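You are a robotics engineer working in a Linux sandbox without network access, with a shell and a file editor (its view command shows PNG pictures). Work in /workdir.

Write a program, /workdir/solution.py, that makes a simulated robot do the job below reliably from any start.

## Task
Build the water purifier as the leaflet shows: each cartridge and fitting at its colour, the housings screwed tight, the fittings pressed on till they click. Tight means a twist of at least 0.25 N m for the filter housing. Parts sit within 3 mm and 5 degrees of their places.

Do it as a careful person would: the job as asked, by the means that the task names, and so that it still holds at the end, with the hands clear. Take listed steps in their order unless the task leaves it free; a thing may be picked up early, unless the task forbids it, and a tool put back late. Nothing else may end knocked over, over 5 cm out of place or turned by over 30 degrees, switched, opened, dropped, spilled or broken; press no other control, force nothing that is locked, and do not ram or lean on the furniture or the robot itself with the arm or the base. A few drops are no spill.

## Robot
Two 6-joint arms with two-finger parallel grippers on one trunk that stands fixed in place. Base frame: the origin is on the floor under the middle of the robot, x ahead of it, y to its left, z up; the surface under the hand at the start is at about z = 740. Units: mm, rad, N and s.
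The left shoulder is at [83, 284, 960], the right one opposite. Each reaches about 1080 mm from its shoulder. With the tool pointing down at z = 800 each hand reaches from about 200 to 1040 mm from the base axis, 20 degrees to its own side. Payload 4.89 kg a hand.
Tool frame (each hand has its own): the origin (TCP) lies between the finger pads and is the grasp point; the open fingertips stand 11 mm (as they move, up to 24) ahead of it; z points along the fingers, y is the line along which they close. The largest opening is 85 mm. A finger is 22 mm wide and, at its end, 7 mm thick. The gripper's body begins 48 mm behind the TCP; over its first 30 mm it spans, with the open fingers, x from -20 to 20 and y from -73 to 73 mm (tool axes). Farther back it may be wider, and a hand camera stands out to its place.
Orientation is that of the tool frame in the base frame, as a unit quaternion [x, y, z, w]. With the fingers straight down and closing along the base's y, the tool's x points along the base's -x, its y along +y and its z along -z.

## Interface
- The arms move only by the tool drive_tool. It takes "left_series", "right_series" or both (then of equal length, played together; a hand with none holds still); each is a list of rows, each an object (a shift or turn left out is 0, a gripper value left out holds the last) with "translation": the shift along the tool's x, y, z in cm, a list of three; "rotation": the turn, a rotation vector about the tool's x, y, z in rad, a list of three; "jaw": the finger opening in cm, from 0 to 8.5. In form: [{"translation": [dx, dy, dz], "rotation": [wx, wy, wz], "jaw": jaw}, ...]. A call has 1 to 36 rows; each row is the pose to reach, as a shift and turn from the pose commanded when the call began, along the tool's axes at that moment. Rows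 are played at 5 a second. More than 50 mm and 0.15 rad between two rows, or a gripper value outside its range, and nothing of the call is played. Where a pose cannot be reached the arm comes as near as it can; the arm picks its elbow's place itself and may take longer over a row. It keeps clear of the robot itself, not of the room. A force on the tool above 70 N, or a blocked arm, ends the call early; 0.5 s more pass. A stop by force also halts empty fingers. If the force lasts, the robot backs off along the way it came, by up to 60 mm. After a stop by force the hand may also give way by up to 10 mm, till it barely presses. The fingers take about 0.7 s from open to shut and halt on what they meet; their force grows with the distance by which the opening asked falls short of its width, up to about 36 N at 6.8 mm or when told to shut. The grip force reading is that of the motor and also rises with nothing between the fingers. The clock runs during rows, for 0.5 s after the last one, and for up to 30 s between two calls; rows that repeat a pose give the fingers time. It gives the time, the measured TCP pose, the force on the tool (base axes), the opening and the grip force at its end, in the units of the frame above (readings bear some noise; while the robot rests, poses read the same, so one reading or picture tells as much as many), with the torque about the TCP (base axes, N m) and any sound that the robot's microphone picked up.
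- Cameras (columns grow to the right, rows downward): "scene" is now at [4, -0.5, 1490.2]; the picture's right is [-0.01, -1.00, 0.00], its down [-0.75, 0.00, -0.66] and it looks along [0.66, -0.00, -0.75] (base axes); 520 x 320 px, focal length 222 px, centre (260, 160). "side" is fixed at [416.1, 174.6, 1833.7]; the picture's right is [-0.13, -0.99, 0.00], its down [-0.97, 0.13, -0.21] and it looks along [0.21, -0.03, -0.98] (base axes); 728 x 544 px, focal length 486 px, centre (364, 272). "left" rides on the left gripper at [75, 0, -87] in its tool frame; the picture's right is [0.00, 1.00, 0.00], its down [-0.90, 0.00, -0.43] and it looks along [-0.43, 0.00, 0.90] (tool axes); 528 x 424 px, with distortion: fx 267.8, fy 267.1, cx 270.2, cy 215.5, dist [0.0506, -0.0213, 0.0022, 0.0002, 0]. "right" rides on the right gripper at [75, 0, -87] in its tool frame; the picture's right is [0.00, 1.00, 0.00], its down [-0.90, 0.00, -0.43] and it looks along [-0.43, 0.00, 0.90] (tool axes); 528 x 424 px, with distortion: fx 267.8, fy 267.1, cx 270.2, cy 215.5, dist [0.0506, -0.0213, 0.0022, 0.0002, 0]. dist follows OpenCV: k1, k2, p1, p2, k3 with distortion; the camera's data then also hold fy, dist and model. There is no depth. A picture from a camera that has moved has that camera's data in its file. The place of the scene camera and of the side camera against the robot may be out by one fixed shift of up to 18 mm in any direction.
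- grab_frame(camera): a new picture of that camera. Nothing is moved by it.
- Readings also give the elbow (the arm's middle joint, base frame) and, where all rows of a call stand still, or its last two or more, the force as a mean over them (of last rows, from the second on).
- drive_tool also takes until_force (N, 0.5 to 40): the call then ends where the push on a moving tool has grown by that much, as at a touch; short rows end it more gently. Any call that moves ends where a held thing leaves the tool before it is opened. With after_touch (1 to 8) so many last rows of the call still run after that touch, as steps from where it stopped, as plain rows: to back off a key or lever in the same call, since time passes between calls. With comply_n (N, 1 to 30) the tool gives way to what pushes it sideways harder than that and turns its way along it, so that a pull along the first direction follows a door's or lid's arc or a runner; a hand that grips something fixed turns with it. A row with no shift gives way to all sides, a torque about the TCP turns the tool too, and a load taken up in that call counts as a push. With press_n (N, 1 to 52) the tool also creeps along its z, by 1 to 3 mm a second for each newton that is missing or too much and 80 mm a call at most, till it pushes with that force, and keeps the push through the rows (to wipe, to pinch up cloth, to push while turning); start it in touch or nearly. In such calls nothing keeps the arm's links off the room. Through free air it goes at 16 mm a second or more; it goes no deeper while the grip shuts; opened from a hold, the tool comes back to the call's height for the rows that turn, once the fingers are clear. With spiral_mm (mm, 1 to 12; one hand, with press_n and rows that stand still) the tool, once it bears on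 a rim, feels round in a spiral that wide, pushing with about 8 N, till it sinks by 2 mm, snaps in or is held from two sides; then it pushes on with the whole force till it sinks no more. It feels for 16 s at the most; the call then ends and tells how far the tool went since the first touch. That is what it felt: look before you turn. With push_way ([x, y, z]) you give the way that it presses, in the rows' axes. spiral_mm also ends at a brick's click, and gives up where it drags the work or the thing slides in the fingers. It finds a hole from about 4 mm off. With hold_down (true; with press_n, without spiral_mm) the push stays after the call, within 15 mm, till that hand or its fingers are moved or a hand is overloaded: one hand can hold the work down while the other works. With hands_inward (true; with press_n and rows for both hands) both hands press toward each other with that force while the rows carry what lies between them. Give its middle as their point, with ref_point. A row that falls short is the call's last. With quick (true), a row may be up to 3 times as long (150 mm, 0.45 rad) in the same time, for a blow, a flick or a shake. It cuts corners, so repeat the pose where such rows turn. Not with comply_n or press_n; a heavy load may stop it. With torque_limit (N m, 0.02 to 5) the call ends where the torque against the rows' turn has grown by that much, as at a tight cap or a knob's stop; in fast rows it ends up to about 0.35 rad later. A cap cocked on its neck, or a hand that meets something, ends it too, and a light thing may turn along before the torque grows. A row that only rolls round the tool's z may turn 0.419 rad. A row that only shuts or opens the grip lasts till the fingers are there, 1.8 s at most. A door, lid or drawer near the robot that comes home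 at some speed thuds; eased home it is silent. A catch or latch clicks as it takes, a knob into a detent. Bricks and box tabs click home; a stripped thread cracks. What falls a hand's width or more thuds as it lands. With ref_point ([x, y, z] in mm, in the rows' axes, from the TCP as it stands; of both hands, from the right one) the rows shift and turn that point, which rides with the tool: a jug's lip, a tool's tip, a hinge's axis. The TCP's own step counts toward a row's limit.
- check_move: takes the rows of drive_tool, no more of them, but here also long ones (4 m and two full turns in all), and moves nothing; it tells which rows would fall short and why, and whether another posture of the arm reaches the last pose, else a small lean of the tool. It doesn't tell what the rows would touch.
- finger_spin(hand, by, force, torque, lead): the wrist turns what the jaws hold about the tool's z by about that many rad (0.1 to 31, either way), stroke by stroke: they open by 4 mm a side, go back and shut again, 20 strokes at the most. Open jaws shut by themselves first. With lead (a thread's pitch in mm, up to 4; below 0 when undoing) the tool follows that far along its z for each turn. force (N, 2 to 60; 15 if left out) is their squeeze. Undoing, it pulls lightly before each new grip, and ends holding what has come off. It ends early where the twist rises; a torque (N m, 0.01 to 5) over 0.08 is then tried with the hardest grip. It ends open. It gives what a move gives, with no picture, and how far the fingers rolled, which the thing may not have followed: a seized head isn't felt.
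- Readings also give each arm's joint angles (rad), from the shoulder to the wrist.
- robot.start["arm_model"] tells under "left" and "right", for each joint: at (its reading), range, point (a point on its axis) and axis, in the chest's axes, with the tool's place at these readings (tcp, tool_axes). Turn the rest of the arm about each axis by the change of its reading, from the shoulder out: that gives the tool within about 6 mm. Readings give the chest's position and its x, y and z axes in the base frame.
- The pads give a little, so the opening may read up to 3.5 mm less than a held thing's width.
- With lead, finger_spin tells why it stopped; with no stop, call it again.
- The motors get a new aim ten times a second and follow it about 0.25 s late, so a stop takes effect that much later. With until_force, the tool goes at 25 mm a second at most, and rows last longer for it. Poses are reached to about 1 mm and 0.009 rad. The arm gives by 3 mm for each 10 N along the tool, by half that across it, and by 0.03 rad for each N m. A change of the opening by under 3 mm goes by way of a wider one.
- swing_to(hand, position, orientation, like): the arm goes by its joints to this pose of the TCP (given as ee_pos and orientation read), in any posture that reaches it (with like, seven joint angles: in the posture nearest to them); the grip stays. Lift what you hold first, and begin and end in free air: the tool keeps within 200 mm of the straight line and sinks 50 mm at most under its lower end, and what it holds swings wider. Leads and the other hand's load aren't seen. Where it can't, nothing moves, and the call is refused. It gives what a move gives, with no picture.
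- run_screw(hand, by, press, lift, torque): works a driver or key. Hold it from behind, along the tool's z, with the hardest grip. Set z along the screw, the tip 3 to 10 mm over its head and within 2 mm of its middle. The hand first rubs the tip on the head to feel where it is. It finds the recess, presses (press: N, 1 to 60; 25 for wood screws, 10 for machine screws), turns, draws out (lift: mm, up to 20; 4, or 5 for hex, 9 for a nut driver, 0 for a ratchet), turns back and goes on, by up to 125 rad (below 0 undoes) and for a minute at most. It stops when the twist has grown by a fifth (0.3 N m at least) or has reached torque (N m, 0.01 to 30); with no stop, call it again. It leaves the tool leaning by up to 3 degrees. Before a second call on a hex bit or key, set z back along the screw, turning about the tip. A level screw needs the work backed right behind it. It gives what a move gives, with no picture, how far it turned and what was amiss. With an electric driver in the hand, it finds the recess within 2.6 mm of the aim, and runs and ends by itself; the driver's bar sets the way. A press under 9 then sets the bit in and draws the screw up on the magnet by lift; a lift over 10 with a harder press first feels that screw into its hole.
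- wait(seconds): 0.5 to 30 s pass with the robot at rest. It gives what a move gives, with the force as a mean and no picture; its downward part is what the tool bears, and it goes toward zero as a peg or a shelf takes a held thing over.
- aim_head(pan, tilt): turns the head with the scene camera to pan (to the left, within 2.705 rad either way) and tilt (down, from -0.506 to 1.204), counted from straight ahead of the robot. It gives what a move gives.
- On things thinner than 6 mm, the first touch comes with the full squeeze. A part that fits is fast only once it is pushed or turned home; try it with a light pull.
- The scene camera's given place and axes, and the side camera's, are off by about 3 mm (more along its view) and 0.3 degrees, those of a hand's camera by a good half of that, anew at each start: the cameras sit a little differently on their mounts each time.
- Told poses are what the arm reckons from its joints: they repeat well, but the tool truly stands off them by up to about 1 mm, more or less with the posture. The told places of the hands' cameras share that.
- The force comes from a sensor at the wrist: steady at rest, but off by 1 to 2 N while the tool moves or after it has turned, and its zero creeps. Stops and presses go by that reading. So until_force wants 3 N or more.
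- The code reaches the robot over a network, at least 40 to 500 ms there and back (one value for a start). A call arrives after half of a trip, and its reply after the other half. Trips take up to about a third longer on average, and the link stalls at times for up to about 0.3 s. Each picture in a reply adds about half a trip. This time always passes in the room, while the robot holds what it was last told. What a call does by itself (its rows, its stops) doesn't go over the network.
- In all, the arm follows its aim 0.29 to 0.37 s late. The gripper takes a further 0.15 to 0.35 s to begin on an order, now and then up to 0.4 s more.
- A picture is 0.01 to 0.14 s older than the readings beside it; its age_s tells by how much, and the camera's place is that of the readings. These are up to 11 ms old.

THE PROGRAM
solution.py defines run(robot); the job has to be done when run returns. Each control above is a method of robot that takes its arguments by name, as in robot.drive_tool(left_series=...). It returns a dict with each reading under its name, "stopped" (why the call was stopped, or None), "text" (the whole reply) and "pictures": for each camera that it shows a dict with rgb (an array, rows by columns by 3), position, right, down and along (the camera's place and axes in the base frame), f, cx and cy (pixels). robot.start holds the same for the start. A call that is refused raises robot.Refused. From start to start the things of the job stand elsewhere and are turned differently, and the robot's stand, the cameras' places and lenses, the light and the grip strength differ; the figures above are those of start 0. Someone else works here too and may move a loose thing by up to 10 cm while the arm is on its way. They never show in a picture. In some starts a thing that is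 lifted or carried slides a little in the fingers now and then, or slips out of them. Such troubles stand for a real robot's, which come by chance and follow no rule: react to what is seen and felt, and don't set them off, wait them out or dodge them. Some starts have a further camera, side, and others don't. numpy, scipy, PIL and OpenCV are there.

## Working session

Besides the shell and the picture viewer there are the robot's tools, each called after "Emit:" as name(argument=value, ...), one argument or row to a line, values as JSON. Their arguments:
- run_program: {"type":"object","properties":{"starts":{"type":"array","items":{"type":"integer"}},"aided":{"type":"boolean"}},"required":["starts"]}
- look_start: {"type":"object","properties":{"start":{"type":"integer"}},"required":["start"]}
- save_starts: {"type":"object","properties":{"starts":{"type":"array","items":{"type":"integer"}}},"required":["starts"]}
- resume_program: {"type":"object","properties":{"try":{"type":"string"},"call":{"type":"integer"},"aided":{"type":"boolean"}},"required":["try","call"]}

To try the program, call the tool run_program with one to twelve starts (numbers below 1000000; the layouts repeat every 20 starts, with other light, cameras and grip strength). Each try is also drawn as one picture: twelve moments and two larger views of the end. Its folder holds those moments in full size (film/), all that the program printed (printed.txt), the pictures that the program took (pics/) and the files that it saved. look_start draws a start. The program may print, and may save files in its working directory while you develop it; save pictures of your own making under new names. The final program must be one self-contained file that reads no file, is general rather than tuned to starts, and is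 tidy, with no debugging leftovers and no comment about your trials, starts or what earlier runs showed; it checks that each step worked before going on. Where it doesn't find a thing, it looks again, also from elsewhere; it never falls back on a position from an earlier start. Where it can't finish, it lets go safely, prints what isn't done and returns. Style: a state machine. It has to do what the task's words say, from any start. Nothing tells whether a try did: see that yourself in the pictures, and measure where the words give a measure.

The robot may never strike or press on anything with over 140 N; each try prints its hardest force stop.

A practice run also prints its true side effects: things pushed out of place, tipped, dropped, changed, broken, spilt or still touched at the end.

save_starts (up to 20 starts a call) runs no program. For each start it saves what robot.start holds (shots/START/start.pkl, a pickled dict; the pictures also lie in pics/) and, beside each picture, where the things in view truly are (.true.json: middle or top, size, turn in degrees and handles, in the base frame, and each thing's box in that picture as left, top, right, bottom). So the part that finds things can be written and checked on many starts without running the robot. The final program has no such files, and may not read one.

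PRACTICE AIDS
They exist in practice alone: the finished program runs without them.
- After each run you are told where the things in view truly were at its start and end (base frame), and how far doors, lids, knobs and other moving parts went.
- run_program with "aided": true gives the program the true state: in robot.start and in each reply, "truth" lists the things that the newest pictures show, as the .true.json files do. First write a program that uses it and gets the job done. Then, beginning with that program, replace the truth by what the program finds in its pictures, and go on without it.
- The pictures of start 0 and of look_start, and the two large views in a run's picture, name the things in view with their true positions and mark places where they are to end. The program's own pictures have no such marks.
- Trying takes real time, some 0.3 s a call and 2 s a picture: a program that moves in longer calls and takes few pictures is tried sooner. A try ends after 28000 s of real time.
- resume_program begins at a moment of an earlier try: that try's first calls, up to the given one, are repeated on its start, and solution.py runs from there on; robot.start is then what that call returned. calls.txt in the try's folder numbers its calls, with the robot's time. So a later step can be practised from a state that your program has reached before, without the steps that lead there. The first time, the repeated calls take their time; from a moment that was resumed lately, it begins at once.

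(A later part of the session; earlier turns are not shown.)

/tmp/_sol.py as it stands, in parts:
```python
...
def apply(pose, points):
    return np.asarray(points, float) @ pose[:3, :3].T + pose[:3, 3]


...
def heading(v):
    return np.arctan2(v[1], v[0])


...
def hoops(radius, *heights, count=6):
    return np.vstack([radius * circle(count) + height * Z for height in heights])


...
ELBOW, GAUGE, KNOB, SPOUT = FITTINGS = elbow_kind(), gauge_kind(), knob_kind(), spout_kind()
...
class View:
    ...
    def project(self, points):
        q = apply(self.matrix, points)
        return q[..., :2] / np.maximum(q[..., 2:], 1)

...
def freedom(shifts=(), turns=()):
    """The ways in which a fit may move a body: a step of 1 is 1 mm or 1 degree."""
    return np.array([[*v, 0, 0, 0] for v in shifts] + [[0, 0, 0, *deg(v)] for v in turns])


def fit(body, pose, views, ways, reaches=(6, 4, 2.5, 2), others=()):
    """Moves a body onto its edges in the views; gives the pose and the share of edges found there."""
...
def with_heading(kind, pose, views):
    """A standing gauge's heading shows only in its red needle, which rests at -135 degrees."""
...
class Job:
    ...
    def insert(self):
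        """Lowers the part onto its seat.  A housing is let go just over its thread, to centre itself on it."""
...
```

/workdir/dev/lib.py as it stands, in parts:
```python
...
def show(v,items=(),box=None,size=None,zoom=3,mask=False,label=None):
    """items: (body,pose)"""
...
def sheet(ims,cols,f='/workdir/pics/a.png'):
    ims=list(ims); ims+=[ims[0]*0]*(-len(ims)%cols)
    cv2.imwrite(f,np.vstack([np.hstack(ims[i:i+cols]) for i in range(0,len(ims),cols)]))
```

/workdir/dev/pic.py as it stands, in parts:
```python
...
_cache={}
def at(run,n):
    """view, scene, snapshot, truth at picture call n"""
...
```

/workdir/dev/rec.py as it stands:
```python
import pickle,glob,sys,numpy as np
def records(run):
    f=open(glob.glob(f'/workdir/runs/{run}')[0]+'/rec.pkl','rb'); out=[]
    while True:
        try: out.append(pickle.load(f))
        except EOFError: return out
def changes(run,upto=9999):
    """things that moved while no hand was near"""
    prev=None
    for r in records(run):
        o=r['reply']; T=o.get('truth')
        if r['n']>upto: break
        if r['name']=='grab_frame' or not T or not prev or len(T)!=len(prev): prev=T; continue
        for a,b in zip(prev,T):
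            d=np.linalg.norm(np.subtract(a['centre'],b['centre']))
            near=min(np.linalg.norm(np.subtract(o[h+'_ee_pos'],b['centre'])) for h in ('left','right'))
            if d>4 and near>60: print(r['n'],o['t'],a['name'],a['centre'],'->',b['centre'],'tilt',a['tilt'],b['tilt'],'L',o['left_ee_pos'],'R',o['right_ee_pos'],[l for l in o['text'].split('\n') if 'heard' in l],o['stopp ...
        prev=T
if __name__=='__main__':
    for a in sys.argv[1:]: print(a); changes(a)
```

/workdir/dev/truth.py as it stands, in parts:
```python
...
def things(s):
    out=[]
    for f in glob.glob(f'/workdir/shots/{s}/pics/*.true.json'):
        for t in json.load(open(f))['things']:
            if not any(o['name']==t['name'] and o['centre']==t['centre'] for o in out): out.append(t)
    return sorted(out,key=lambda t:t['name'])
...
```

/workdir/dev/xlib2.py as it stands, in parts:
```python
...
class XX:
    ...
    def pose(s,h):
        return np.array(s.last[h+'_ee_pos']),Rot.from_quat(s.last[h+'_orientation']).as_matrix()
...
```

```bash
cd /workdir; awk '/^REGRIP/{c++} c==1' runs/018_start27/log.txt | grep -v "=>" | cut -c1-150 | head -64; cd dev; cat > /tmp/d4.py <<'E'
import sys; sys.path.insert(0,'/workdir/dev')
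from pic import *
ims=[]
for run in ['018_start31','018_start27','018_start34','018_start38','018_start21','018_start26','018_start28','018_start33','017_start22','017_start39']:
    k=0
    for r in records(run):
        if 'picture' in r and r['snap']['state']=='aim' and r['snap']['things'][r['snap']['target']][0]=='pressure gauge' and k<2:
            k+=1
            v,S,sn,T=at(run,r['n']); t=S.things[sn['target']]
            P=fit(GAUGE.body,t.pose,[v],freedom([X,Y]),(5,3,2))[0]; Q=with_heading(GAUGE,P,[v])
            tt=[x for x in T if x['name']=='pressure gauge']
            uv=v.project(apply(P,29.7*Z)); s=np.ptp(v.project(apply(P,hoops(20,29.7,count=12))),axis=0).max()/2
            ims.append(show(v,[],box=(uv[0]-s,uv[1]-s,uv[0]+s,uv[1]+s),size=200,label=f"{run[-2:]} {np.degrees(heading(t.pose[:,0])):.0f} {np.degrees(heading(Q[:,0])):.0f}/{tt[0]['yaw'] if tt else ''}"))
    from pic import _cache; _cache.clear()
sheet(ims,6)
E
python /tmp/d4.py
```

```text
REGRIP [filter housing] call 183
  184 t401 l 16  p[ 598.3 -200.4  939.8] r2.90 F[-1.2 -1.9  3.1] Tz-0.15 w70.4 g0  
  185 pic left
      fit ? v1 w3 d[-0.2  0.5  0. ] r[0.  0.  0.1] q0.79
      fit ? v1 w3 d[-0. -0.  0.] r[0. 0. 0.] q0.79
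  186 t408 l 19 {'until_force': 6} p[ 597.  -198.8  890.6] r2.90 F[0.4 0.  0.1] Tz0.01 w70.4 g0  
SCREW [filter housing] call 186
  187 t410 l 1 jaw0  p[ 597.1 -198.8  890.8] r2.90 F[ 0.2  0.4 -0.4] Tz0.01 w57.7 g23  
  188 t415 l 16 {'torque_limit': 0.3} p[ 597.6 -199.2  889.1] r-0.61 F[ 3.3  3.3 -5.7] Tz0.22 w57.7 g23 STOP the torque grew by the amount asked 
  189 t416 l 1 jaw70  p[ 597.6 -199.2  889.1] r-0.60 F[ 2.3  3.5 -6.6] Tz0.27 w70.1 g0  
TIGHTEN [filter housing] call 189
  190 t419 l 1 jaw0  p[ 597.7 -199.2  889.2] r-0.60 F[ 2.4  3.6 -6.6] Tz0.24 w57.7 g22  
  191 t420 l 1  p[ 597.7 -199.2  889.2] r-0.62 F[ 2.3  3.3 -7. ] Tz0.31 w57.7 g23  
  192 t421 l 1  p[ 597.7 -199.2  889.2] r-0.65 F[ 2.4  3.6 -6.8] Tz0.3 w57.7 g23  
  193 t422 l 1  p[ 597.7 -199.2  889.2] r-0.68 F[ 2.   3.7 -6.4] Tz0.31 w57.7 g23  
  194 t424 l 1  p[ 597.7 -199.2  889.2] r-0.70 F[ 2.6  3.9 -6.7] Tz0.31 w57.7 g23  
  195 t425 l 1  p[ 597.6 -199.2  889.2] r-0.72 F[ 2.8  3.7 -6.6] Tz0.31 w57.7 g23  
  196 t426 l 1  p[ 597.6 -199.3  889.1] r-0.75 F[ 2.5  4.4 -6.5] Tz0.32 w57.7 g22  
  197 t427 l 1  p[ 597.6 -199.3  889.1] r-0.78 F[ 2.5  4.4 -7.2] Tz0.32 w57.7 g23  
  198 t428 l 1  p[ 597.6 -199.3  889.1] r-0.80 F[ 2.4  3.8 -6.9] Tz0.3 w57.7 g23  
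  199 t430 l 1  p[ 597.6 -199.3  889.1] r-0.82 F[ 3.2  4.1 -7.4] Tz0.32 w57.7 g23  
  200 t431 l 1  p[ 597.6 -199.3  889.1] r-0.85 F[ 2.6  3.9 -7.2] Tz0.32 w57.7 g22  
  201 t432 l 1 jaw70  p[ 597.6 -199.3  889.1] r-0.85 F[ 3.   3.8 -7.4] Tz0.27 w70.1 g0  
SCREW [filter housing] call 201
  202 t436 l 10  p[ 597.6 -199.2  889. ] r2.90 F[-0.4  0.5  0. ] Tz-0.01 w70.1 g0  
  203 t438 l 1 jaw0  p[ 597.8 -199.2  889.1] r2.90 F[-0.3  0.1 -0.7] Tz-0.01 w58.0 g22  
  204 t442 l 16 {'torque_limit': 0.3} p[ 597.3 -198.9  887.7] r-0.56 F[ 3.   3.3 -6. ] Tz0.23 w58.0 g23 STOP the torque grew by the amount asked 
  205 t444 l 1 jaw70  p[ 597.3 -198.9  887.7] r-0.56 F[ 3.3  3.7 -5.8] Tz0.26 w70.4 g0  
TIGHTEN [filter housing] call 205
  206 t447 l 1 jaw0  p[ 597.3 -198.9  887.8] r-0.56 F[ 3.5  3.5 -5.9] Tz0.27 w58.0 g23  
  207 t448 l 1  p[ 597.3 -198.9  887.8] r-0.58 F[ 3.3  3.2 -5.8] Tz0.32 w58.0 g23  
  208 t449 l 1  p[ 597.3 -198.8  887.8] r-0.60 F[ 3.2  3.4 -6.2] Tz0.31 w58.0 g22  
  209 t450 l 1  p[ 597.3 -198.8  887.8] r-0.63 F[ 3.3  3.3 -6.5] Tz0.31 w58.0 g22  
  210 t451 l 1  p[ 597.3 -198.8  887.8] r-0.65 F[ 2.5  3.5 -6.5] Tz0.32 w58.0 g23  
  211 t453 l 1  p[ 597.3 -198.8  887.8] r-0.68 F[ 2.8  3.2 -6.7] Tz0.31 w58.0 g22  
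  212 t454 l 1  p[ 597.4 -198.8  887.7] r-0.70 F[ 3.2  3.7 -6.3] Tz0.31 w58.0 g23  
  213 t455 l 1  p[ 597.4 -198.8  887.7] r-0.73 F[ 3.6  3.7 -6.6] Tz0.28 w58.0 g23  
  214 t456 l 1  p[ 597.4 -198.8  887.7] r-0.75 F[ 3.7  4.  -6.3] Tz0.31 w58.0 g23  
  215 t458 l 1  p[ 597.4 -198.8  887.7] r-0.78 F[ 3.4  4.3 -6.1] Tz0.27 w58.0 g23  
  216 t459 l 1  p[ 597.4 -198.8  887.7] r-0.80 F[ 3.4  4.  -6.2] Tz0.33 w58.0 g22  
  217 t460 l 1 jaw70  p[ 597.4 -198.8  887.7] r-0.80 F[ 3.4  4.  -6.4] Tz0.28 w70.4 g0  
SCREW [filter housing] call 217
  218 t463 l 10  p[ 597.3 -198.7  887.6] r2.90 F[0.  0.1 0.6] Tz0.01 w70.4 g0  
  219 t466 l 1 jaw0  p[ 597.2 -198.8  887.7] r2.90 F[0.1 0.3 0.8] Tz0.0 w57.7 g23  
  220 t470 l 16 {'torque_limit': 0.3} p[ 597.5 -199.5  886.1] r-0.72 F[ 2.6  3.2 -6.3] Tz0.23 w57.7 g23 STOP the torque grew by the amount asked 
  221 t472 l 1 jaw70  p[ 597.5 -199.5  886.1] r-0.71 F[ 3.   3.7 -6.3] Tz0.26 w70.1 g0  
TIGHTEN [filter housing] call 221
  222 t474 l 1 jaw0  p[ 597.5 -199.5  886.1] r-0.71 F[ 2.4  4.1 -6. ] Tz0.27 w57.7 g24  
  223 t475 l 1  p[ 597.5 -199.5  886.1] r-0.73 F[ 3.1  3.5 -6.4] Tz0.31 w57.7 g22  
  224 t477 l 1  p[ 597.5 -199.5  886.1] r-0.76 F[ 2.1  4.6 -6.7] Tz0.32 w57.7 g23  
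  225 t478 l 1  p[ 597.5 -199.5  886.1] r-0.78 F[ 2.2  4.  -6.7] Tz0.31 w57.7 g23  
  226 t479 l 1  p[ 597.5 -199.5  886.1] r-0.81 F[ 2.4  3.7 -6.6] Tz0.32 w57.7 g22  
  227 t480 l 1  p[ 597.5 -199.5  886.1] r-0.83 F[ 2.5  3.4 -6.7] Tz0.32 w57.7 g23  
  228 t482 l 1  p[ 597.5 -199.5  886. ] r-0.86 F[ 2.5  3.9 -6.9] Tz0.32 w57.7 g23  
  229 t483 l 1  p[ 597.5 -199.5  886. ] r-0.89 F[ 2.8  3.5 -7.1] Tz0.32 w57.7 g22  
  230 t484 l 1  p[ 597.5 -199.5  886. ] r-0.91 F[ 2.4  3.8 -7.2] Tz0.32 w57.7 g22  
  231 t485 l 1  p[ 597.5 -199.5  886. ] r-0.93 F[ 2.5  4.  -7.5] Tz0.32 w57.7 g22  
  232 t486 l 1  p[ 597.5 -199.5  886. ] r-0.96 F[ 2.2  3.8 -6.8] Tz0.33 w57.7 g23  
  233 t488 l 1 jaw70  p[ 597.5 -199.5  886. ] r-0.96 F[ 2.1  3.8 -7.2] Tz0.29 w70.1 g0  
SCREW [filter housing] call 233
  234 t492 l 11  p[ 597.3 -199.5  885.9] r2.90 F[ 0.2  0.2 -0.2] Tz-0.01 w70.1 g0  
  235 t494 l 1 jaw0  p[ 597.5 -199.4  886.2] r2.90 F[ 0.1  0.1 -0.1] Tz0.0 w58.0 g22  
  236 t498 l 16 {'torque_limit': 0.3} p[ 597.3 -199.   884.6] r-0.78 F[ 2.2  4.2 -5.8] Tz0.25 w58.0 g23 STOP the torque grew by the amount asked 
  237 t500 l 1 jaw70  p[ 597.3 -199.   884.5] r-0.77 F[ 3.2  3.9 -6.3] Tz0.28 w70.4 g0  
```

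View /workdir/pics/a.png

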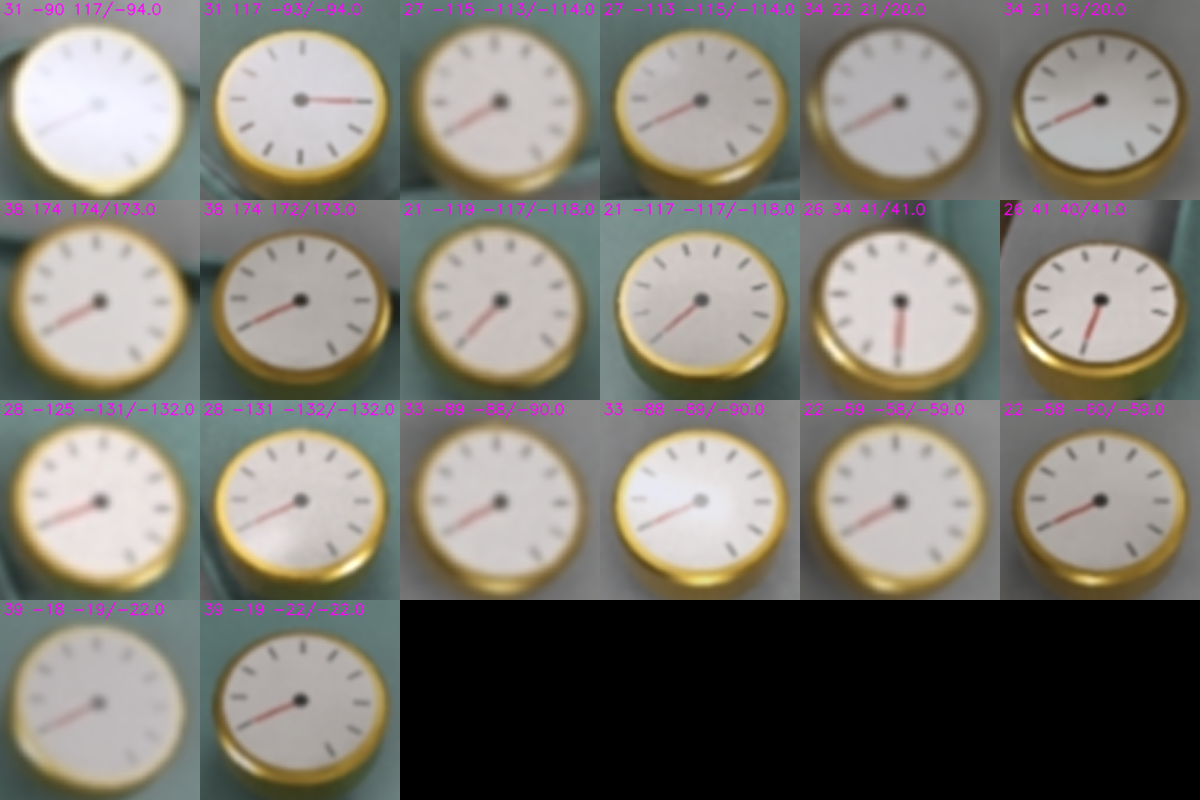

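```bash
cd /workdir && wc -l src/*.py && cat mk.sh && cat src/00_head.py src/10_shapes.py src/12_colours.py
```

```text
   81 src/00_head.py
  166 src/10_shapes.py
   45 src/12_colours.py
  202 src/15_parts.py
   42 src/20_grip.py
   85 src/22_arm.py
  201 src/30_view.py
  310 src/35_find.py
  121 src/40_hand.py
  244 src/50_plan.py
  451 src/70_job.py
 1948 total
#!/bin/bash
# mk.sh [final] | mk.sh dev RESUME ONLY
cd /workdir
cat src/[0-9]*.py > solution.py
if [ "$1" != final ]; then echo -e "\nRESUME = ${2:-None}\nONLY = ${3:-None}" >> solution.py; cat dev/harness.py >> solution.py; [ -n "$4" ] && cat $4 >> solution.py; fi
python -m pyflakes solution.py 2>/dev/null | head; wc -l solution.py
"""Builds the water purifier: rings, cartridges, bungs, housings, then the four fittings.

Every part is found in the hand cameras by its colour and measured by fitting its outline.
Grasps are chosen against a model of the arm and of all that stands on the table.  A state
machine (class Job) takes one part after another through find, grasp, carry, mount and verify.
Units are mm, rad, N and s; a pose is a 4 x 4 matrix in the base frame.
"""
import copy
import enum
import functools
import itertools
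from dataclasses import dataclass, replace

import cv2
import numpy as np
from scipy.spatial.transform import Rotation

# ------------------------------------------------------------------ geometry

X, Y, Z = np.eye(3)
deg, inverse = np.radians, np.linalg.inv


def unit(v):
    v = np.asarray(v, float)
    return v / np.maximum(np.linalg.norm(v, axis=-1, keepdims=True), 1e-9)


def shift(*v):
    pose = np.eye(4)
    pose[:3, 3] = np.hstack(v)
    return pose


def turn(rotvec):
    pose = np.eye(4)
    pose[:3, :3] = cv2.Rodrigues(np.asarray(rotvec, float))[0]
    return pose


def apply(pose, points):
    return np.asarray(points, float) @ pose[:3, :3].T + pose[:3, 3]


def placed(pose, position):
    out = pose.copy()
    out[:3, 3] = position
    return out


def apart(a, b):
    return np.linalg.norm(a[:3, 3] - b[:3, 3])


def rotvec_of(pose):
    return Rotation.from_matrix(pose[:3, :3]).as_rotvec()


def wrap(angle):
    return (angle + np.pi) % (2 * np.pi) - np.pi


def heading(v):
    return np.arctan2(v[1], v[0])


def angle_between(a, b):
    return np.arccos(np.clip(unit(a) @ unit(b), -1, 1))


def circle(count):
    a = np.arange(count) * 2 * np.pi / count
    return np.stack([np.cos(a), np.sin(a), 0 * a], 1)


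def spaced(a, b, step):
    """Evenly spread points between a and b, the ends left out."""
    a, b = np.asarray(a, float), np.asarray(b, float)
    count = max(1, int(np.linalg.norm(b - a) / step))
    return a + np.multiply.outer((np.arange(count) + 0.5) / count, b - a)


# ------------------------------------------------------------------ shapes
# A shape gives its distance from points, the convex pieces that it covers in a picture, and the
# edges that an eye sees.  An edge row holds a point, its tangent, the way out of the shape and a
# tint: the mix of red, green and blue that is larger inside than outside (all zero: any change).

ANY = (0, 0, 0)
LIGHT = (0.33, 0.34, 0.33)
DARK = (-0.2, -0.6, -0.2)
ORANGE = (1, 0, -1)
RED = (1, -1, 0)
GREEN = (-0.4, 1.6, -1.2)
BLUE = (-0.3, -1.2, 1.5)
YELLOW = (0.9, 0.5, -1.4)
CREAM = (1.6, 0.2, -1.8)
TEAL = (-1.6, 1, 0.4)


def edge_rows(points, tangents, outward, tint):
    return np.hstack(np.broadcast_arrays(points, tangents, outward, np.asarray(tint, float)))


def outside_distance(excess):
    return np.linalg.norm(np.maximum(excess, 0), axis=-1) + np.minimum(excess.max(-1), 0)


class Turned:
    """A solid of revolution; its profile of (radius, height) runs up the outside."""

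    def __init__(self, profile, tint, frame=np.eye(4), hollow=False):
        self.profile, self.tint, self.frame = np.array(profile, float), tint, frame
        self.radius = self.profile[:, 0].max()
        self.bore = self.profile[:, 0].min() if hollow else -self.radius
        self.low, self.high = self.profile[:, 1].min(), self.profile[:, 1].max()
        first, last = (profile[-1], profile[0]) if hollow else ((0, self.low), (0, self.high))
        runs = unit(np.diff([first, *profile, last], axis=0))
        self.normals = np.stack([runs[:, 1], -runs[:, 0]], 1)
        self.pieces = [apply(frame, np.vstack([r * circle(20) + z * Z for r, z in profile]))]

    def distance(self, points):
        p = apply(inverse(self.frame), points)
        across = abs(np.hypot(p[..., 0], p[..., 1]) - (self.radius + self.bore) / 2)
        along = abs(p[..., 2] - (self.low + self.high) / 2)
        return outside_distance(np.stack([across - (self.radius - self.bore) / 2,
                                          along - (self.high - self.low) / 2], -1))

    def edges(self, eye):
        eye = apply(inverse(self.frame), eye)
        rows = []
        for i, (r, z) in enumerate(self.profile):
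            out = circle(int(np.clip(4 * r, 24, 72)))
            points = r * out + z * Z
            below, above = (n[0] * out + n[1] * Z for n in self.normals[i:i + 2])
            rim = (below * (eye - points)).sum(1) * (above * (eye - points)).sum(1) < 0
            rows.append(edge_rows(points, np.cross(Z, out), below + above, self.tint)[rim])
        for (r, z0), (r1, z1) in zip(self.profile, self.profile[1:]):
            if r == r1 and z1 - z0 > 4 and np.hypot(*eye[:2]) > r:
                for side in (-1, 1):
                    a = heading(eye) + side * np.arccos(r / np.hypot(*eye[:2]))
                    out = np.array([np.cos(a), np.sin(a), 0])
                    line = spaced(r * out + z0 * Z, r * out + z1 * Z, max(2, (z1 - z0) / 20))
                    rows.append(edge_rows(line, Z, out, self.tint))
        return moved_edges(self.frame, np.vstack(rows))


class Tube:
    """A bent pipe along a line of closely spaced points."""
    tint = ANY

    def __init__(self, line, radius):
        self.line, self.radius = line, radius
        self.tangents = unit(np.gradient(line, axis=0))
        ball = radius * unit([p for p in itertools.product((-1, 0, 1), repeat=3) if any(p)])
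        self.pieces = [np.vstack([a + ball, b + ball]) for a, b in zip(line[::3], line[3::3])]

    def distance(self, points):
        squares = (points ** 2).sum(-1)[..., None] - 2 * points @ self.line.T + (self.line ** 2).sum(1)
        return np.sqrt(np.maximum(squares.min(-1), 0)) - self.radius

    def edges(self, eye):
        out = unit(np.cross(self.tangents, eye - self.line))
        return np.vstack([edge_rows(self.line + s * self.radius * out, self.tangents, s * out, ANY)
                          for s in (-1, 1)])


class Block:
    tint = None

    def __init__(self, low, high, frame=np.eye(4)):
        self.frame = frame @ shift(np.add(low, high) / 2)
        self.half = np.subtract(high, low) / 2
        self.pieces = [apply(frame, list(itertools.product(*zip(low, high))))]

    def distance(self, points):
        return outside_distance(abs(apply(inverse(self.frame), points)) - self.half)


class Mark:
    """Edges that are drawn on a surface, seen from the side that the surface faces."""

    def __init__(self, rows, facing):
        self.rows, self.facing = rows, facing

    def edges(self, eye):
        return self.rows[(unit(eye - self.rows[:, :3]) * self.facing).sum(1) > 0.1]


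class Brink(Mark):
    """The edges of a top, where the wall below them is out of sight and cannot be taken for them."""

    def edges(self, eye):
        return self.rows[(unit(eye - self.rows[:, :3]) * self.rows[:, 6:9]).sum(1) < 0.02]


def disc_mark(centre, radius, tint, facing=Z):
    out = circle(int(np.clip(4 * radius, 24, 60)))
    return Mark(edge_rows(centre + radius * out, np.cross(Z, out), out, tint), facing)


def band_mark(radius, height, outward, tint):
    out = circle(72)
    return Mark(edge_rows(radius * out + height * Z, np.cross(Z, out), outward, tint), out)


def oblong_mark(frame, half_x, half_y, tint, step):
    rows = []
    for out, along, reach, length in ((X, Y, half_x, half_y), (Y, X, half_y, half_x)):
        for s in (-1, 1):
            end = (length - step / 2) * along
            rows.append(edge_rows(s * reach * out + spaced(-end, end, step), along, s * out, tint))
    return Mark(moved_edges(frame, np.vstack(rows)), frame[:3, 2])


def moved_edges(pose, rows):
    rot = pose[:3, :3].T
    return np.hstack([apply(pose, rows[:, :3]), rows[:, 3:6] @ rot, rows[:, 6:9] @ rot, rows[:, 9:]])


class Body:
    """A rigid thing made of solids and marks; its origin is in the middle of its foot."""

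    def __init__(self, solids, marks=()):
        self.solids, self.marks = list(solids), list(marks)
        self.tinted = [solid for solid in solids if solid.tint is not None]
        self.pieces = [piece for solid in solids for piece in solid.pieces]
        self.points = np.vstack(self.pieces)
        self.middle = (self.points.min(0) + self.points.max(0)) / 2
        self.half = self.points.max(0) - self.middle
        self.extent = np.linalg.norm(self.points - self.middle, axis=1).max()
        self.height = self.points[:, 2].max()

    def distance(self, points):
        return np.min([solid.distance(points) for solid in self.solids], axis=0)

    def edges(self, eye):
        """The edges that the body itself neither hides nor backs with the same colour."""
        groups = [shape.edges(eye) for shape in self.tinted + self.marks]
        rows = np.vstack(groups)
        outline = np.arange(len(rows)) < sum(map(len, groups[:len(self.tinted)]))
        steps = np.geomspace(1.5, 1.5 * self.extent, 14)[:, None, None] * unit(eye - rows[:, :3])
        seen = self.distance(rows[:, :3] + steps).min(0) > -1.1
        for solid in self.tinted:
            backed = solid.distance(rows[:, :3] - steps).min(0) < -1.6
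            seen &= ~(outline & backed & (rows[:, 9:] == solid.tint).all(1))
        return rows[seen]



# ------------------------------------------------------------------ colours
# A colour tells for each pixel of a view, from 0 to 1, how much the pixel looks like it.

def ramp(value, zero, one):
    return np.clip((value - zero) / (one - zero), 0, 1)


def hue_colour(hue, spread, pale, full):
    """Hue and spread are in degrees; pale and full are the saturations that give 0 and 1."""
    def colour(view):
        off = abs((view.hue - hue + 180) % 360 - 180)
        return ramp(off, spread + 8, spread) * ramp(view.saturation, pale, full)
    return colour


def black(view):
    return ramp(view.light, 0.7, 0.45) * ramp(view.saturation, 0.24, 0.12)


def relief(view):
    """By what share each pixel's red, green and blue exceed those of its surroundings."""
    around = cv2.medianBlur(np.clip(view.rgb * 128, 0, 255).astype(np.uint8), 45) / np.float32(128)
    return (view.rgb - around) / around.mean(-1, keepdims=True).clip(0.3)


def bright(view):
    return ramp(relief(view).min(-1), 0.1, 0.3)


def chrome(view):
    """Thin mirroring metal has no colour of its own, but differs from what lies around it."""
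    return ramp(contrast(relief(view), np.zeros(3, np.float32)), 0.06, 0.2)


orange = hue_colour(-50, 12, 0.15, 0.4)
red = hue_colour(-6, 14, 0.12, 0.3)
gold = hue_colour(-85, 18, 0.08, 0.25)
cream = hue_colour(-78, 16, 0.05, 0.1)
green = hue_colour(-148, 10, 0.12, 0.3)
teal = hue_colour(-173, 12, 0.06, 0.12)
blue = hue_colour(132, 20, 0.15, 0.35)
pale_blue = hue_colour(138, 24, 0.05, 0.11)
brown = hue_colour(-52, 20, 0.1, 0.18)
```

```bash
cd /workdir && cat src/15_parts.py src/20_grip.py src/22_arm.py
```

```text
# ------------------------------------------------------------------ the kit

DECK = 32.0
BOSS_TOP = DECK + 12
BOSS_X = (-84.5, 0.0, 84.5)
BOSS_Y = 30.2
PEG_X = (-98.7, -34.25, 34.25, 98.7)
PEG_Y = -40.2
TABLE_HALF_WIDTH = 700.0
TRAY_HALF = np.array([158.0, 142.0])
TRAY_FLOOR = 4.0
TRAY_RIM = 14.0
RAIL_TOP = 12.7
CARD = turn(deg(30) * Y)


@dataclass(frozen=True)
class Grip:
    """Where the fingers may take a part: round a point, with their tips `beyond` mm past it.
    The less sure a grip is, the higher is its cost."""
    point: tuple
    width: float
    beyond: float
    headings: tuple = tuple(range(0, 360, 15))
    cost: float = 0.0


@dataclass(eq=False)
class Kind:
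    """A sort of thing.  Its spots (colour, points, weight) are what a search looks for; its rests
    are the turns, in degrees, that take it from upright into each pose in which it can lie;
    its heading is within `sweep` degrees of straight ahead.  A round thing's outline shows no
    heading; a keyed part is mounted at the base's heading."""
    name: str
    body: Body
    spots: list = ()
    rests: tuple = ()
    grips: tuple = ()
    round: bool = True
    keyed: bool = False
    sweep: float = 180

    def resting(self):
        for rotvec in (0 * Y, *self.rests):
            pose = turn(deg(rotvec))
            middle = apply(pose, self.body.middle) * rotvec.any()
            yield shift(-middle[:2], -apply(pose, self.body.points)[:, 2].min()) @ pose


def hoops(radius, *heights, count=6):
    return np.vstack([radius * circle(count) + height * Z for height in heights])


def table_kind():
    """The origin is in the middle of the top's front edge; the floor shows before it and on its right."""
    def border(out):
        corner = np.array([-out, -TABLE_HALF_WIDTH - out, 0])
        return np.vstack([spaced(corner, corner + 1100 * Y, 70), spaced(corner, corner + 400 * X, 40)])

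    outline = oblong_mark(shift(1000, 0, 0), 1000, TABLE_HALF_WIDTH, (-1, 0, 1.3), 15)
    near = (outline.rows[:, 0] < 400) & (outline.rows[:, 1] < 400)
    top = Block((0, -TABLE_HALF_WIDTH, -30), (900, TABLE_HALF_WIDTH, 0))
    spots = [(brown, border(8), 1), (brown, border(-8), -1)]
    return Kind("table", Body([top], [Mark(outline.rows[near], Z)]), spots, round=False, sweep=15)


def base_kind():
    on_white = (-0.7, 0, -0.3)
    solids = [Block((-127, -67, 0), (127, 67, DECK - 1))]
    for x, tint in zip(BOSS_X, ((0, 0.3, -1), DARK, on_white)):
        at = shift(x, BOSS_Y, 0)
        solids.append(Turned([(23, DECK), (23, BOSS_TOP)], None, at))
        solids.append(Turned([(5.7, BOSS_TOP), (5.7, DECK + 26), (4.7, DECK + 27)], tint, at))
    solids += [Turned([(5, DECK), (5, DECK + 14)], None, shift(x, PEG_Y, 0)) for x in PEG_X]
    tints = ((-0.8, -0.3, 0.3), (0, -0.2, -0.8), (0, -0.5, -0.5), DARK)
    marks = [disc_mark(np.array([x, PEG_Y, DECK]), 13, tint) for x, tint in zip(PEG_X, tints)]
    marks += [oblong_mark(shift(x, -9, DECK), 18, 4.3, tint, 2) for x, tint in zip(BOSS_X[1:], (DARK, on_white))]
    marks.append(Brink(oblong_mark(shift(0, 0, DECK - 1.1), 127.7, 67.7, LIGHT, 5).rows, Z))
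    spots = [(colour, hoops(9, DECK, count=4) + (x, PEG_Y, 0), 0.25) for x, colour in zip(PEG_X, (blue, gold, red))]
    spots.append((green, spaced((70, -9, DECK), (100, -9, DECK), 10), 0.25))
    return Kind("base", Body(solids, marks), spots, round=False)


def leaflet_kind():
    solids = [Block((-2, -212, 0), (8, 212, 306), CARD), Block((0, -212, 0), (190, 212, 8))]
    outline = oblong_mark(CARD @ shift(0, 0, 155.5) @ turn(-np.pi / 2 * Y), 148.5, 210, ANY, 8)
    icons = ((orange, [(77, 180)]), (red, [(-166, 180), (-148, 44), (-147, 138)]), (blue, [(76, 95), (-93, 44)]),
             (pale_blue, [(-100, 72), (-134, 72), (-168, 72)]))
    spots = [(colour, apply(CARD, [(0, *place) for place in places]), 0.25) for colour, places in icons]
    return Kind("leaflet", Body(solids, [outline]), spots, round=False, sweep=45)


def tray_kind():
    (a, b), solids = TRAY_HALF, []
    for side in (np.eye(4), turn(np.pi * Z)):
        solids += [Block((a - 5, -b, 0), (a, b, TRAY_RIM), side), Block((-a, b - 5, 0), (a, b, TRAY_RIM), side)]
    inner, outer = (oblong_mark(shift(0, 0, TRAY_RIM), a + d, b + d, ANY, 55).rows[:, :3] for d in (-8, 10))
    outline = oblong_mark(shift(0, 0, TRAY_RIM - 1), a, b, TEAL, 8)
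    return Kind("tray", Body(solids, [outline]), [(teal, inner, 1), (teal, outer, -1)], round=False, sweep=90)


def ring_kind():
    body = Body([Turned([(24.7, 0), (28.7, 0), (29.75, 1.8), (28.7, 3.6), (24.7, 3.6), (23.7, 1.8)], DARK, hollow=True)])
    spots = [(black, hoops(26.7, 2, count=16), 1.3), (black, hoops(13, 2), -0.7), (black, hoops(38, 2), -0.6)]
    return Kind("sealing ring", body, spots, grips=(Grip((0, 0, 1.8), 59, 3.3),))


def cartridge_kind(name, tint, colour):
    body = Body([Turned([(19.65, 0), (19.65, 90.6)], tint)], [disc_mark(90.6 * Z, 6.5, DARK)])
    spots = [(colour, hoops(16, 6, 32, 58, 86), 1), (colour, hoops(32, 102), -0.5)]
    return Kind(f"{name} cartridge", body, spots, (90 * Y,), (Grip((0, 0, 74), 39, 13),))


def bung_kind():
    body = Body([Turned([(4.5, 0), (5.4, 1), (5.4, 10.3)], ORANGE),
                 Turned([(11.75, 10.3), (11.75, 19.9), (11.3, 20.4)], ORANGE)])
    spots = [(orange, np.vstack([hoops(9, 12, 19), hoops(3, 2, count=3)]), 1), (orange, hoops(22, 18), -0.8)]
    grips = tuple(Grip((0, 0, z), 23.5, 3.5, cost=cost) for z, cost in ((15.5, 0), (17.7, 1.2), (10.8, 1.2)))
    return Kind("top bung", body, spots, (90 * Y, 180 * Y), grips)


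def housing_kind():
    bands = [band_mark(28.9, 14, Z, BLUE), band_mark(28.9, 95.5, -Z, BLUE), band_mark(28.9, 112.4, Z, BLUE)]
    body = Body([Turned([(28.9, 0), (28.9, 112.9), (26.6, 115.2)], BLUE)], bands)
    spots = [(pale_blue, hoops(25, 5, 40, 75, 110), 1), (pale_blue, hoops(42, 128), -0.5)]
    return Kind("filter housing", body, spots, (90 * Y,), (Grip((0, 0, 101), 58, 14),))


def knob_kind():
    body = Body([Turned([(9, 0), (9, 13.5)], RED), Turned([(13.6, 13.5), (13.6, 25.5), (11.5, 27.6)], RED)],
                [disc_mark(0 * Z, 5.5, DARK, -Z)])
    spots = [(red, np.vstack([hoops(11, 15, 26), hoops(6, 2, count=4)]), 1)]
    return Kind("tap knob", body, spots, (85 * Y, 180 * Y), (Grip((0, 0, 17), 27.5, 4),))


def gauge_kind():
    body = Body([Turned([(8.7, 0), (8.7, 16.8)], YELLOW), Turned([(17.15, 16.8), (17.15, 29.7)], YELLOW)],
                [disc_mark(29.7 * Z, 15.05, (-0.3, 0, 1)), disc_mark(0 * Z, 5.5, DARK, -Z)])
    spots = [(gold, np.vstack([hoops(15.5, 18, 27, count=8), hoops(6, 2, count=4)]), 1),
             (bright, hoops(9, 30), 0.4), (gold, hoops(30, 27), -0.6), (bright, hoops(26, 30), -0.4)]
    return Kind("pressure gauge", body, spots, (65 * Y, 180 * Y), (Grip((0, 0, 19.5), 34, 4),), keyed=True)


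def elbow_kind():
    nozzle = shift(0, 0, 23.9) @ turn(-np.pi / 2 * Y)
    body = Body([Turned([(9.25, 0), (9.25, 30.3), (6.75, 32.8)], BLUE),
                 Turned([(6.83, 0), (6.83, 20.1)], BLUE, nozzle), Turned([(5.5, 20.1), (5.5, 23.2)], None, nozzle)])
    spots = [(blue, np.vstack([hoops(6, 3, 28, count=4), apply(nozzle, hoops(3, 17, count=4))]), 1)]
    grips = (Grip((-7, 0, 19), 32.4, 4, (90, 270)), Grip((0, 0, 19), 18.5, 4, (0, 180)))
    return Kind("inlet elbow", body, spots, (90 * X, -90 * X, -50 * Y, 180 * Y), grips, round=False, keyed=True)


def spout_kind():
    a = np.linspace(0, np.pi, 34)
    arc = np.stack([0 * a, 30 * np.cos(a) - 30, 97.2 + 30 * np.sin(a)], 1)
    line = np.vstack([spaced(37.4 * Z, arc[0], 3), arc, spaced(arc[-1], arc[-1] - 12 * Z, 3)])
    body = Body([Turned([(9.5, 0), (9.5, 33.4), (5.5, 37.4)], ANY), Tube(line, 3.9)])
    beside = np.vstack([line[19::8] + side * X for side in (-14, 14)])
    spots = [(chrome, np.vstack([line[::3], 10 * Z, 25 * Z]), 1), (chrome, beside, -0.8)]
    grips = (Grip((0, -7, 104), 7.9, 18, (90, 270)), Grip((0, 0, 25), 19, 3, (0, 90, 180, 270)))
    return Kind("spout", body, spots, (90 * Y, -90 * Y), grips, round=False, keyed=True)


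TABLE, BASE, LEAFLET, TRAY = table_kind(), base_kind(), leaflet_kind(), tray_kind()
RING, BUNG, HOUSING = ring_kind(), bung_kind(), housing_kind()
CARTRIDGES = (cartridge_kind("sediment", CREAM, cream), cartridge_kind("carbon", DARK, black),
              cartridge_kind("membrane", GREEN, green))
ELBOW, GAUGE, KNOB, SPOUT = FITTINGS = elbow_kind(), gauge_kind(), knob_kind(), spout_kind()
KIT = {HOUSING: 3, **dict.fromkeys(CARTRIDGES, 1), KNOB: 1, BUNG: 3, GAUGE: 1, ELBOW: 1, RING: 3, SPOUT: 1}


@dataclass(eq=False)
class Thing:
    kind: Kind
    pose: np.ndarray
    mounted: bool = False

    @property
    def middle(self):
        return apply(self.pose, self.kind.body.middle)

    @property
    def top(self):
        return (self.kind.body.points @ self.pose[2, :3]).max() + self.pose[2, 3]

    @property
    def upright(self):
        return self.pose[2, 2] > 0.95

    def pieces(self):
        return [apply(self.pose, piece) for piece in self.kind.body.pieces]

    def distance(self, points, limit):
        """The distance of points from the thing, as far as it is under the limit."""
        body, local = self.kind.body, apply(inverse(self.pose), points)
        near = (abs(local - body.middle) < body.half + np.expand_dims(limit, -1)).all(-1)
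        distances = np.zeros(near.shape) + limit
        if near.any():
            distances[near] = np.minimum(distances[near], body.distance(local[near]))
        return distances

# ------------------------------------------------------------------ the gripper and the arm

CAMERA_MOUNT = np.array([[0, -0.9026, -0.4304, 75], [1, 0, 0, 0], [0, -0.4304, 0.9026, -87.3], [0, 0, 0, 1]])
FINGERS_DOWN = turn(np.pi * Y)
WIDEST = 85.0


def tip_ahead(opening):
    """How far the fingertips stand ahead of the TCP; they move on an arc."""
    return np.sqrt(57.5 ** 2 - (opening / 2 - 5.7) ** 2) - 33


def finger_pieces(opening):
    """The fingers, their links and the palm as convex pieces in the tool frame."""
    gap, tip = opening / 2, tip_ahead(opening)
    knee = (62 + 0.11 * opening, -57 - 0.26 * opening)
    outlines = [
        (11, [(gap, tip), (gap + 7, tip), (gap + 13, tip - 12), (gap + 14, tip - 40), (gap, tip - 40)]),
        (14, [(gap + 1, tip - 38), (gap + 15, tip - 38), (gap + 30, tip - 47), (knee[0] + 3, knee[1]),
              (knee[0] - 10, knee[1] - 6), (gap + 1, tip - 48)]),
        (20, [(gap + 2, tip - 41), (gap + 13, tip - 41), (gap + 14, tip - 48), (22, -92), (7, -88)]),
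        (14, [(0, -50), (16, -50), (28, -60), (0, -60)]),
        (30, [(0, -67), (30, -67), (38, -95), (0, -95)])]
    return [np.array([(x, side * y, z) for x in (-half, half) for y, z in outline], float)
            for half, outline in outlines for side in (-1, 1)]


def pads_body():
    """The outlines of the wide open fingertips as the hand's own camera sees them."""
    gap, tip = 42.6, tip_ahead(85.2)
    lines = (((11, gap + 1.5, tip - 3.7), (11, gap + 6, tip - 3.7), Z),
             ((-6, gap, tip - 0.5), (8, gap, tip - 0.5), -Y),
             ((-10.7, gap, tip - 7), (-10.7, gap, tip - 33), -Y),
             ((11, gap + 6.6, tip - 1.5), (11, gap + 6.6, tip - 7), Y))
    rows = [edge_rows(spaced(a, b, 0.7) * side, unit(np.subtract(b, a)) * side, out * side, DARK)
            for a, b, out in lines for side in ((1, -1, 1), (1, 1, 1))]
    return Body([Block((-1, -1, -1), (1, 1, 1))], [Mark(np.vstack(rows), unit(X - Z))])


PADS = pads_body()



def hand_balls(opening):
    """Balls (x, y, z, radius) in the tool frame that together hold the gripper and its camera."""
    gap, tip = opening / 2, tip_ahead(opening)
    knuckle, knee = (0, gap + 17, tip - 53, 14), (0, 51 + 0.11 * opening, -60 - 0.26 * opening, 14)
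    finger = np.array([
        *[(x, gap + 3.5, tip - 3.5, 3.5) for x in (-7.5, 0, 7.5)],
        *[(x, gap + r, tip - z, r) for x in (-4.5, 4.5) for z, r in ((12, 6.5), (22, 7), (33, 7))],
        *[(x, gap + 8, tip - 49, 9) for x in (-11, 11)],
        *np.linspace(knuckle, knee, 3), (0, 14, -68, 19), (0, 40, -90, 22), (-40, 8, -105, 20)])
    body = [(0, 0, z, 44) for z in (-105, -140, -175, -210)] + [(80, 0, -104, 30), (52, 0, -125, 20)]
    return np.vstack([finger, finger * (1, -1, 1, 1), body])


def carried(poses, balls):
    """The balls as they stand at each of the poses."""
    points = balls[:, :3] @ poses[..., :3, :3].swapaxes(-1, -2) + poses[..., None, :3, 3]
    return np.concatenate([points, np.broadcast_to(balls[:, 3:], points[..., :1].shape)], -1)


class Arm:
    """The geometry of one arm with its elbow up.  Its methods take arrays of tool poses."""
    TOOL, LINK, OFFSET = 242.0, 100.0, 134.0
    FOLDED, STRETCHED = 153.0, 812.0
    ROLL = 2.95

    def __init__(self, root):
        self.root, self.side = root, np.sign(root[1])

    def wrist(self, positions, axes):
        """The wrist's last pivot, the way of the link before it, and the normal of the arm's plane."""
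        pivot = positions - self.TOOL * axes
        x, y = np.moveaxis(pivot - self.root, -1, 0)[:2]
        pan = np.arctan2(y, x) + self.side * np.arcsin(self.OFFSET / np.hypot(x, y).clip(self.OFFSET))
        normal = np.stack([-np.sin(pan), np.cos(pan), 0 * pan], -1)
        return pivot, unit(np.cross(axes, normal)), normal

    def roll(self, tools):
        """The angle of the last joint; it falls as the tool turns about its z."""
        link = self.wrist(tools[..., :3, 3], tools[..., :3, 2])[1]
        return np.arctan2(-(link * tools[..., :3, 1]).sum(-1), -(link * tools[..., :3, 0]).sum(-1))

    def rolled(self, positions, axes, rolls):
        """The tool poses with these positions, z axes and angles of the last joint."""
        link = self.wrist(positions, axes)[1]
        x = np.sin(rolls)[..., None] * np.cross(axes, link) - np.cos(rolls)[..., None] * link
        tools = np.zeros(x.shape[:-1] + (4, 4))
        tools[..., :3, :] = np.stack(np.broadcast_arrays(x, np.cross(axes, x), axes, positions), -1)
        tools[..., 3, 3] = 1
        return tools

    def strain(self, tools):
        """A cost that grows near the arm's limits and is endless beyond them."""
        pivot, link, normal = self.wrist(tools[..., :3, 3], tools[..., :3, 2])
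        span = np.linalg.norm(np.cross(pivot - self.LINK * link - self.root, normal), axis=-1)
        roll, sideways = abs(self.roll(tools)), abs((tools[..., :3, 2] * normal).sum(-1))
        shares = np.array([ramp(span, 740, self.STRETCHED), ramp(span, 300, self.FOLDED),
                           ramp(roll, 2.6, self.ROLL), ramp(sideways, 0.6, 0.88)])
        return np.where(shares.max(0) < 1, (shares ** 2).sum(0), np.inf)

    def wrist_balls(self, tools):
        pivot, link, normal = self.wrist(tools[..., :3, 3], tools[..., :3, 2])
        points = np.stack([pivot] + [pivot - self.LINK * link + self.side * d * normal for d in (0, 70, 140)], -2)
        return np.concatenate([points, np.full(points[..., :1].shape, 58)], -1)

    def balls(self, tools, of_hand):
        return np.concatenate([carried(tools, of_hand), self.wrist_balls(tools)], -2)

    def within_reach(self, tool):
        """The nearest pose that the arm reaches on the level line from its root."""
        way = unit((tool[:3, 3] - self.root) * (1, 1, 0))
        tools = np.array([shift(d * way) @ tool for d in sorted(range(-250, 120, 5), key=abs)])
        return tools[np.isfinite(self.strain(tools)).argmax()]

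    def line(self, start, end, step, twist):
        """Poses on the straight way to the end, at most a step and a twist apart, with an even roll."""
        def spread(count):
            return self.rolled(np.linspace(start[:3, 3], end[:3, 3], count + 1),
                               unit(np.linspace(start[:3, 2], end[:3, 2], count + 1)),
                               np.linspace(self.roll(start), self.roll(end), count + 1))

        trial = Rotation.from_matrix(spread(16)[:, :3, :3])
        turning = 16 * (trial[1:] * trial[:-1].inv()).magnitude().max()
        return list(spread(int(max(apart(start, end) / step, turning / twist)) + 1)[1:])
```

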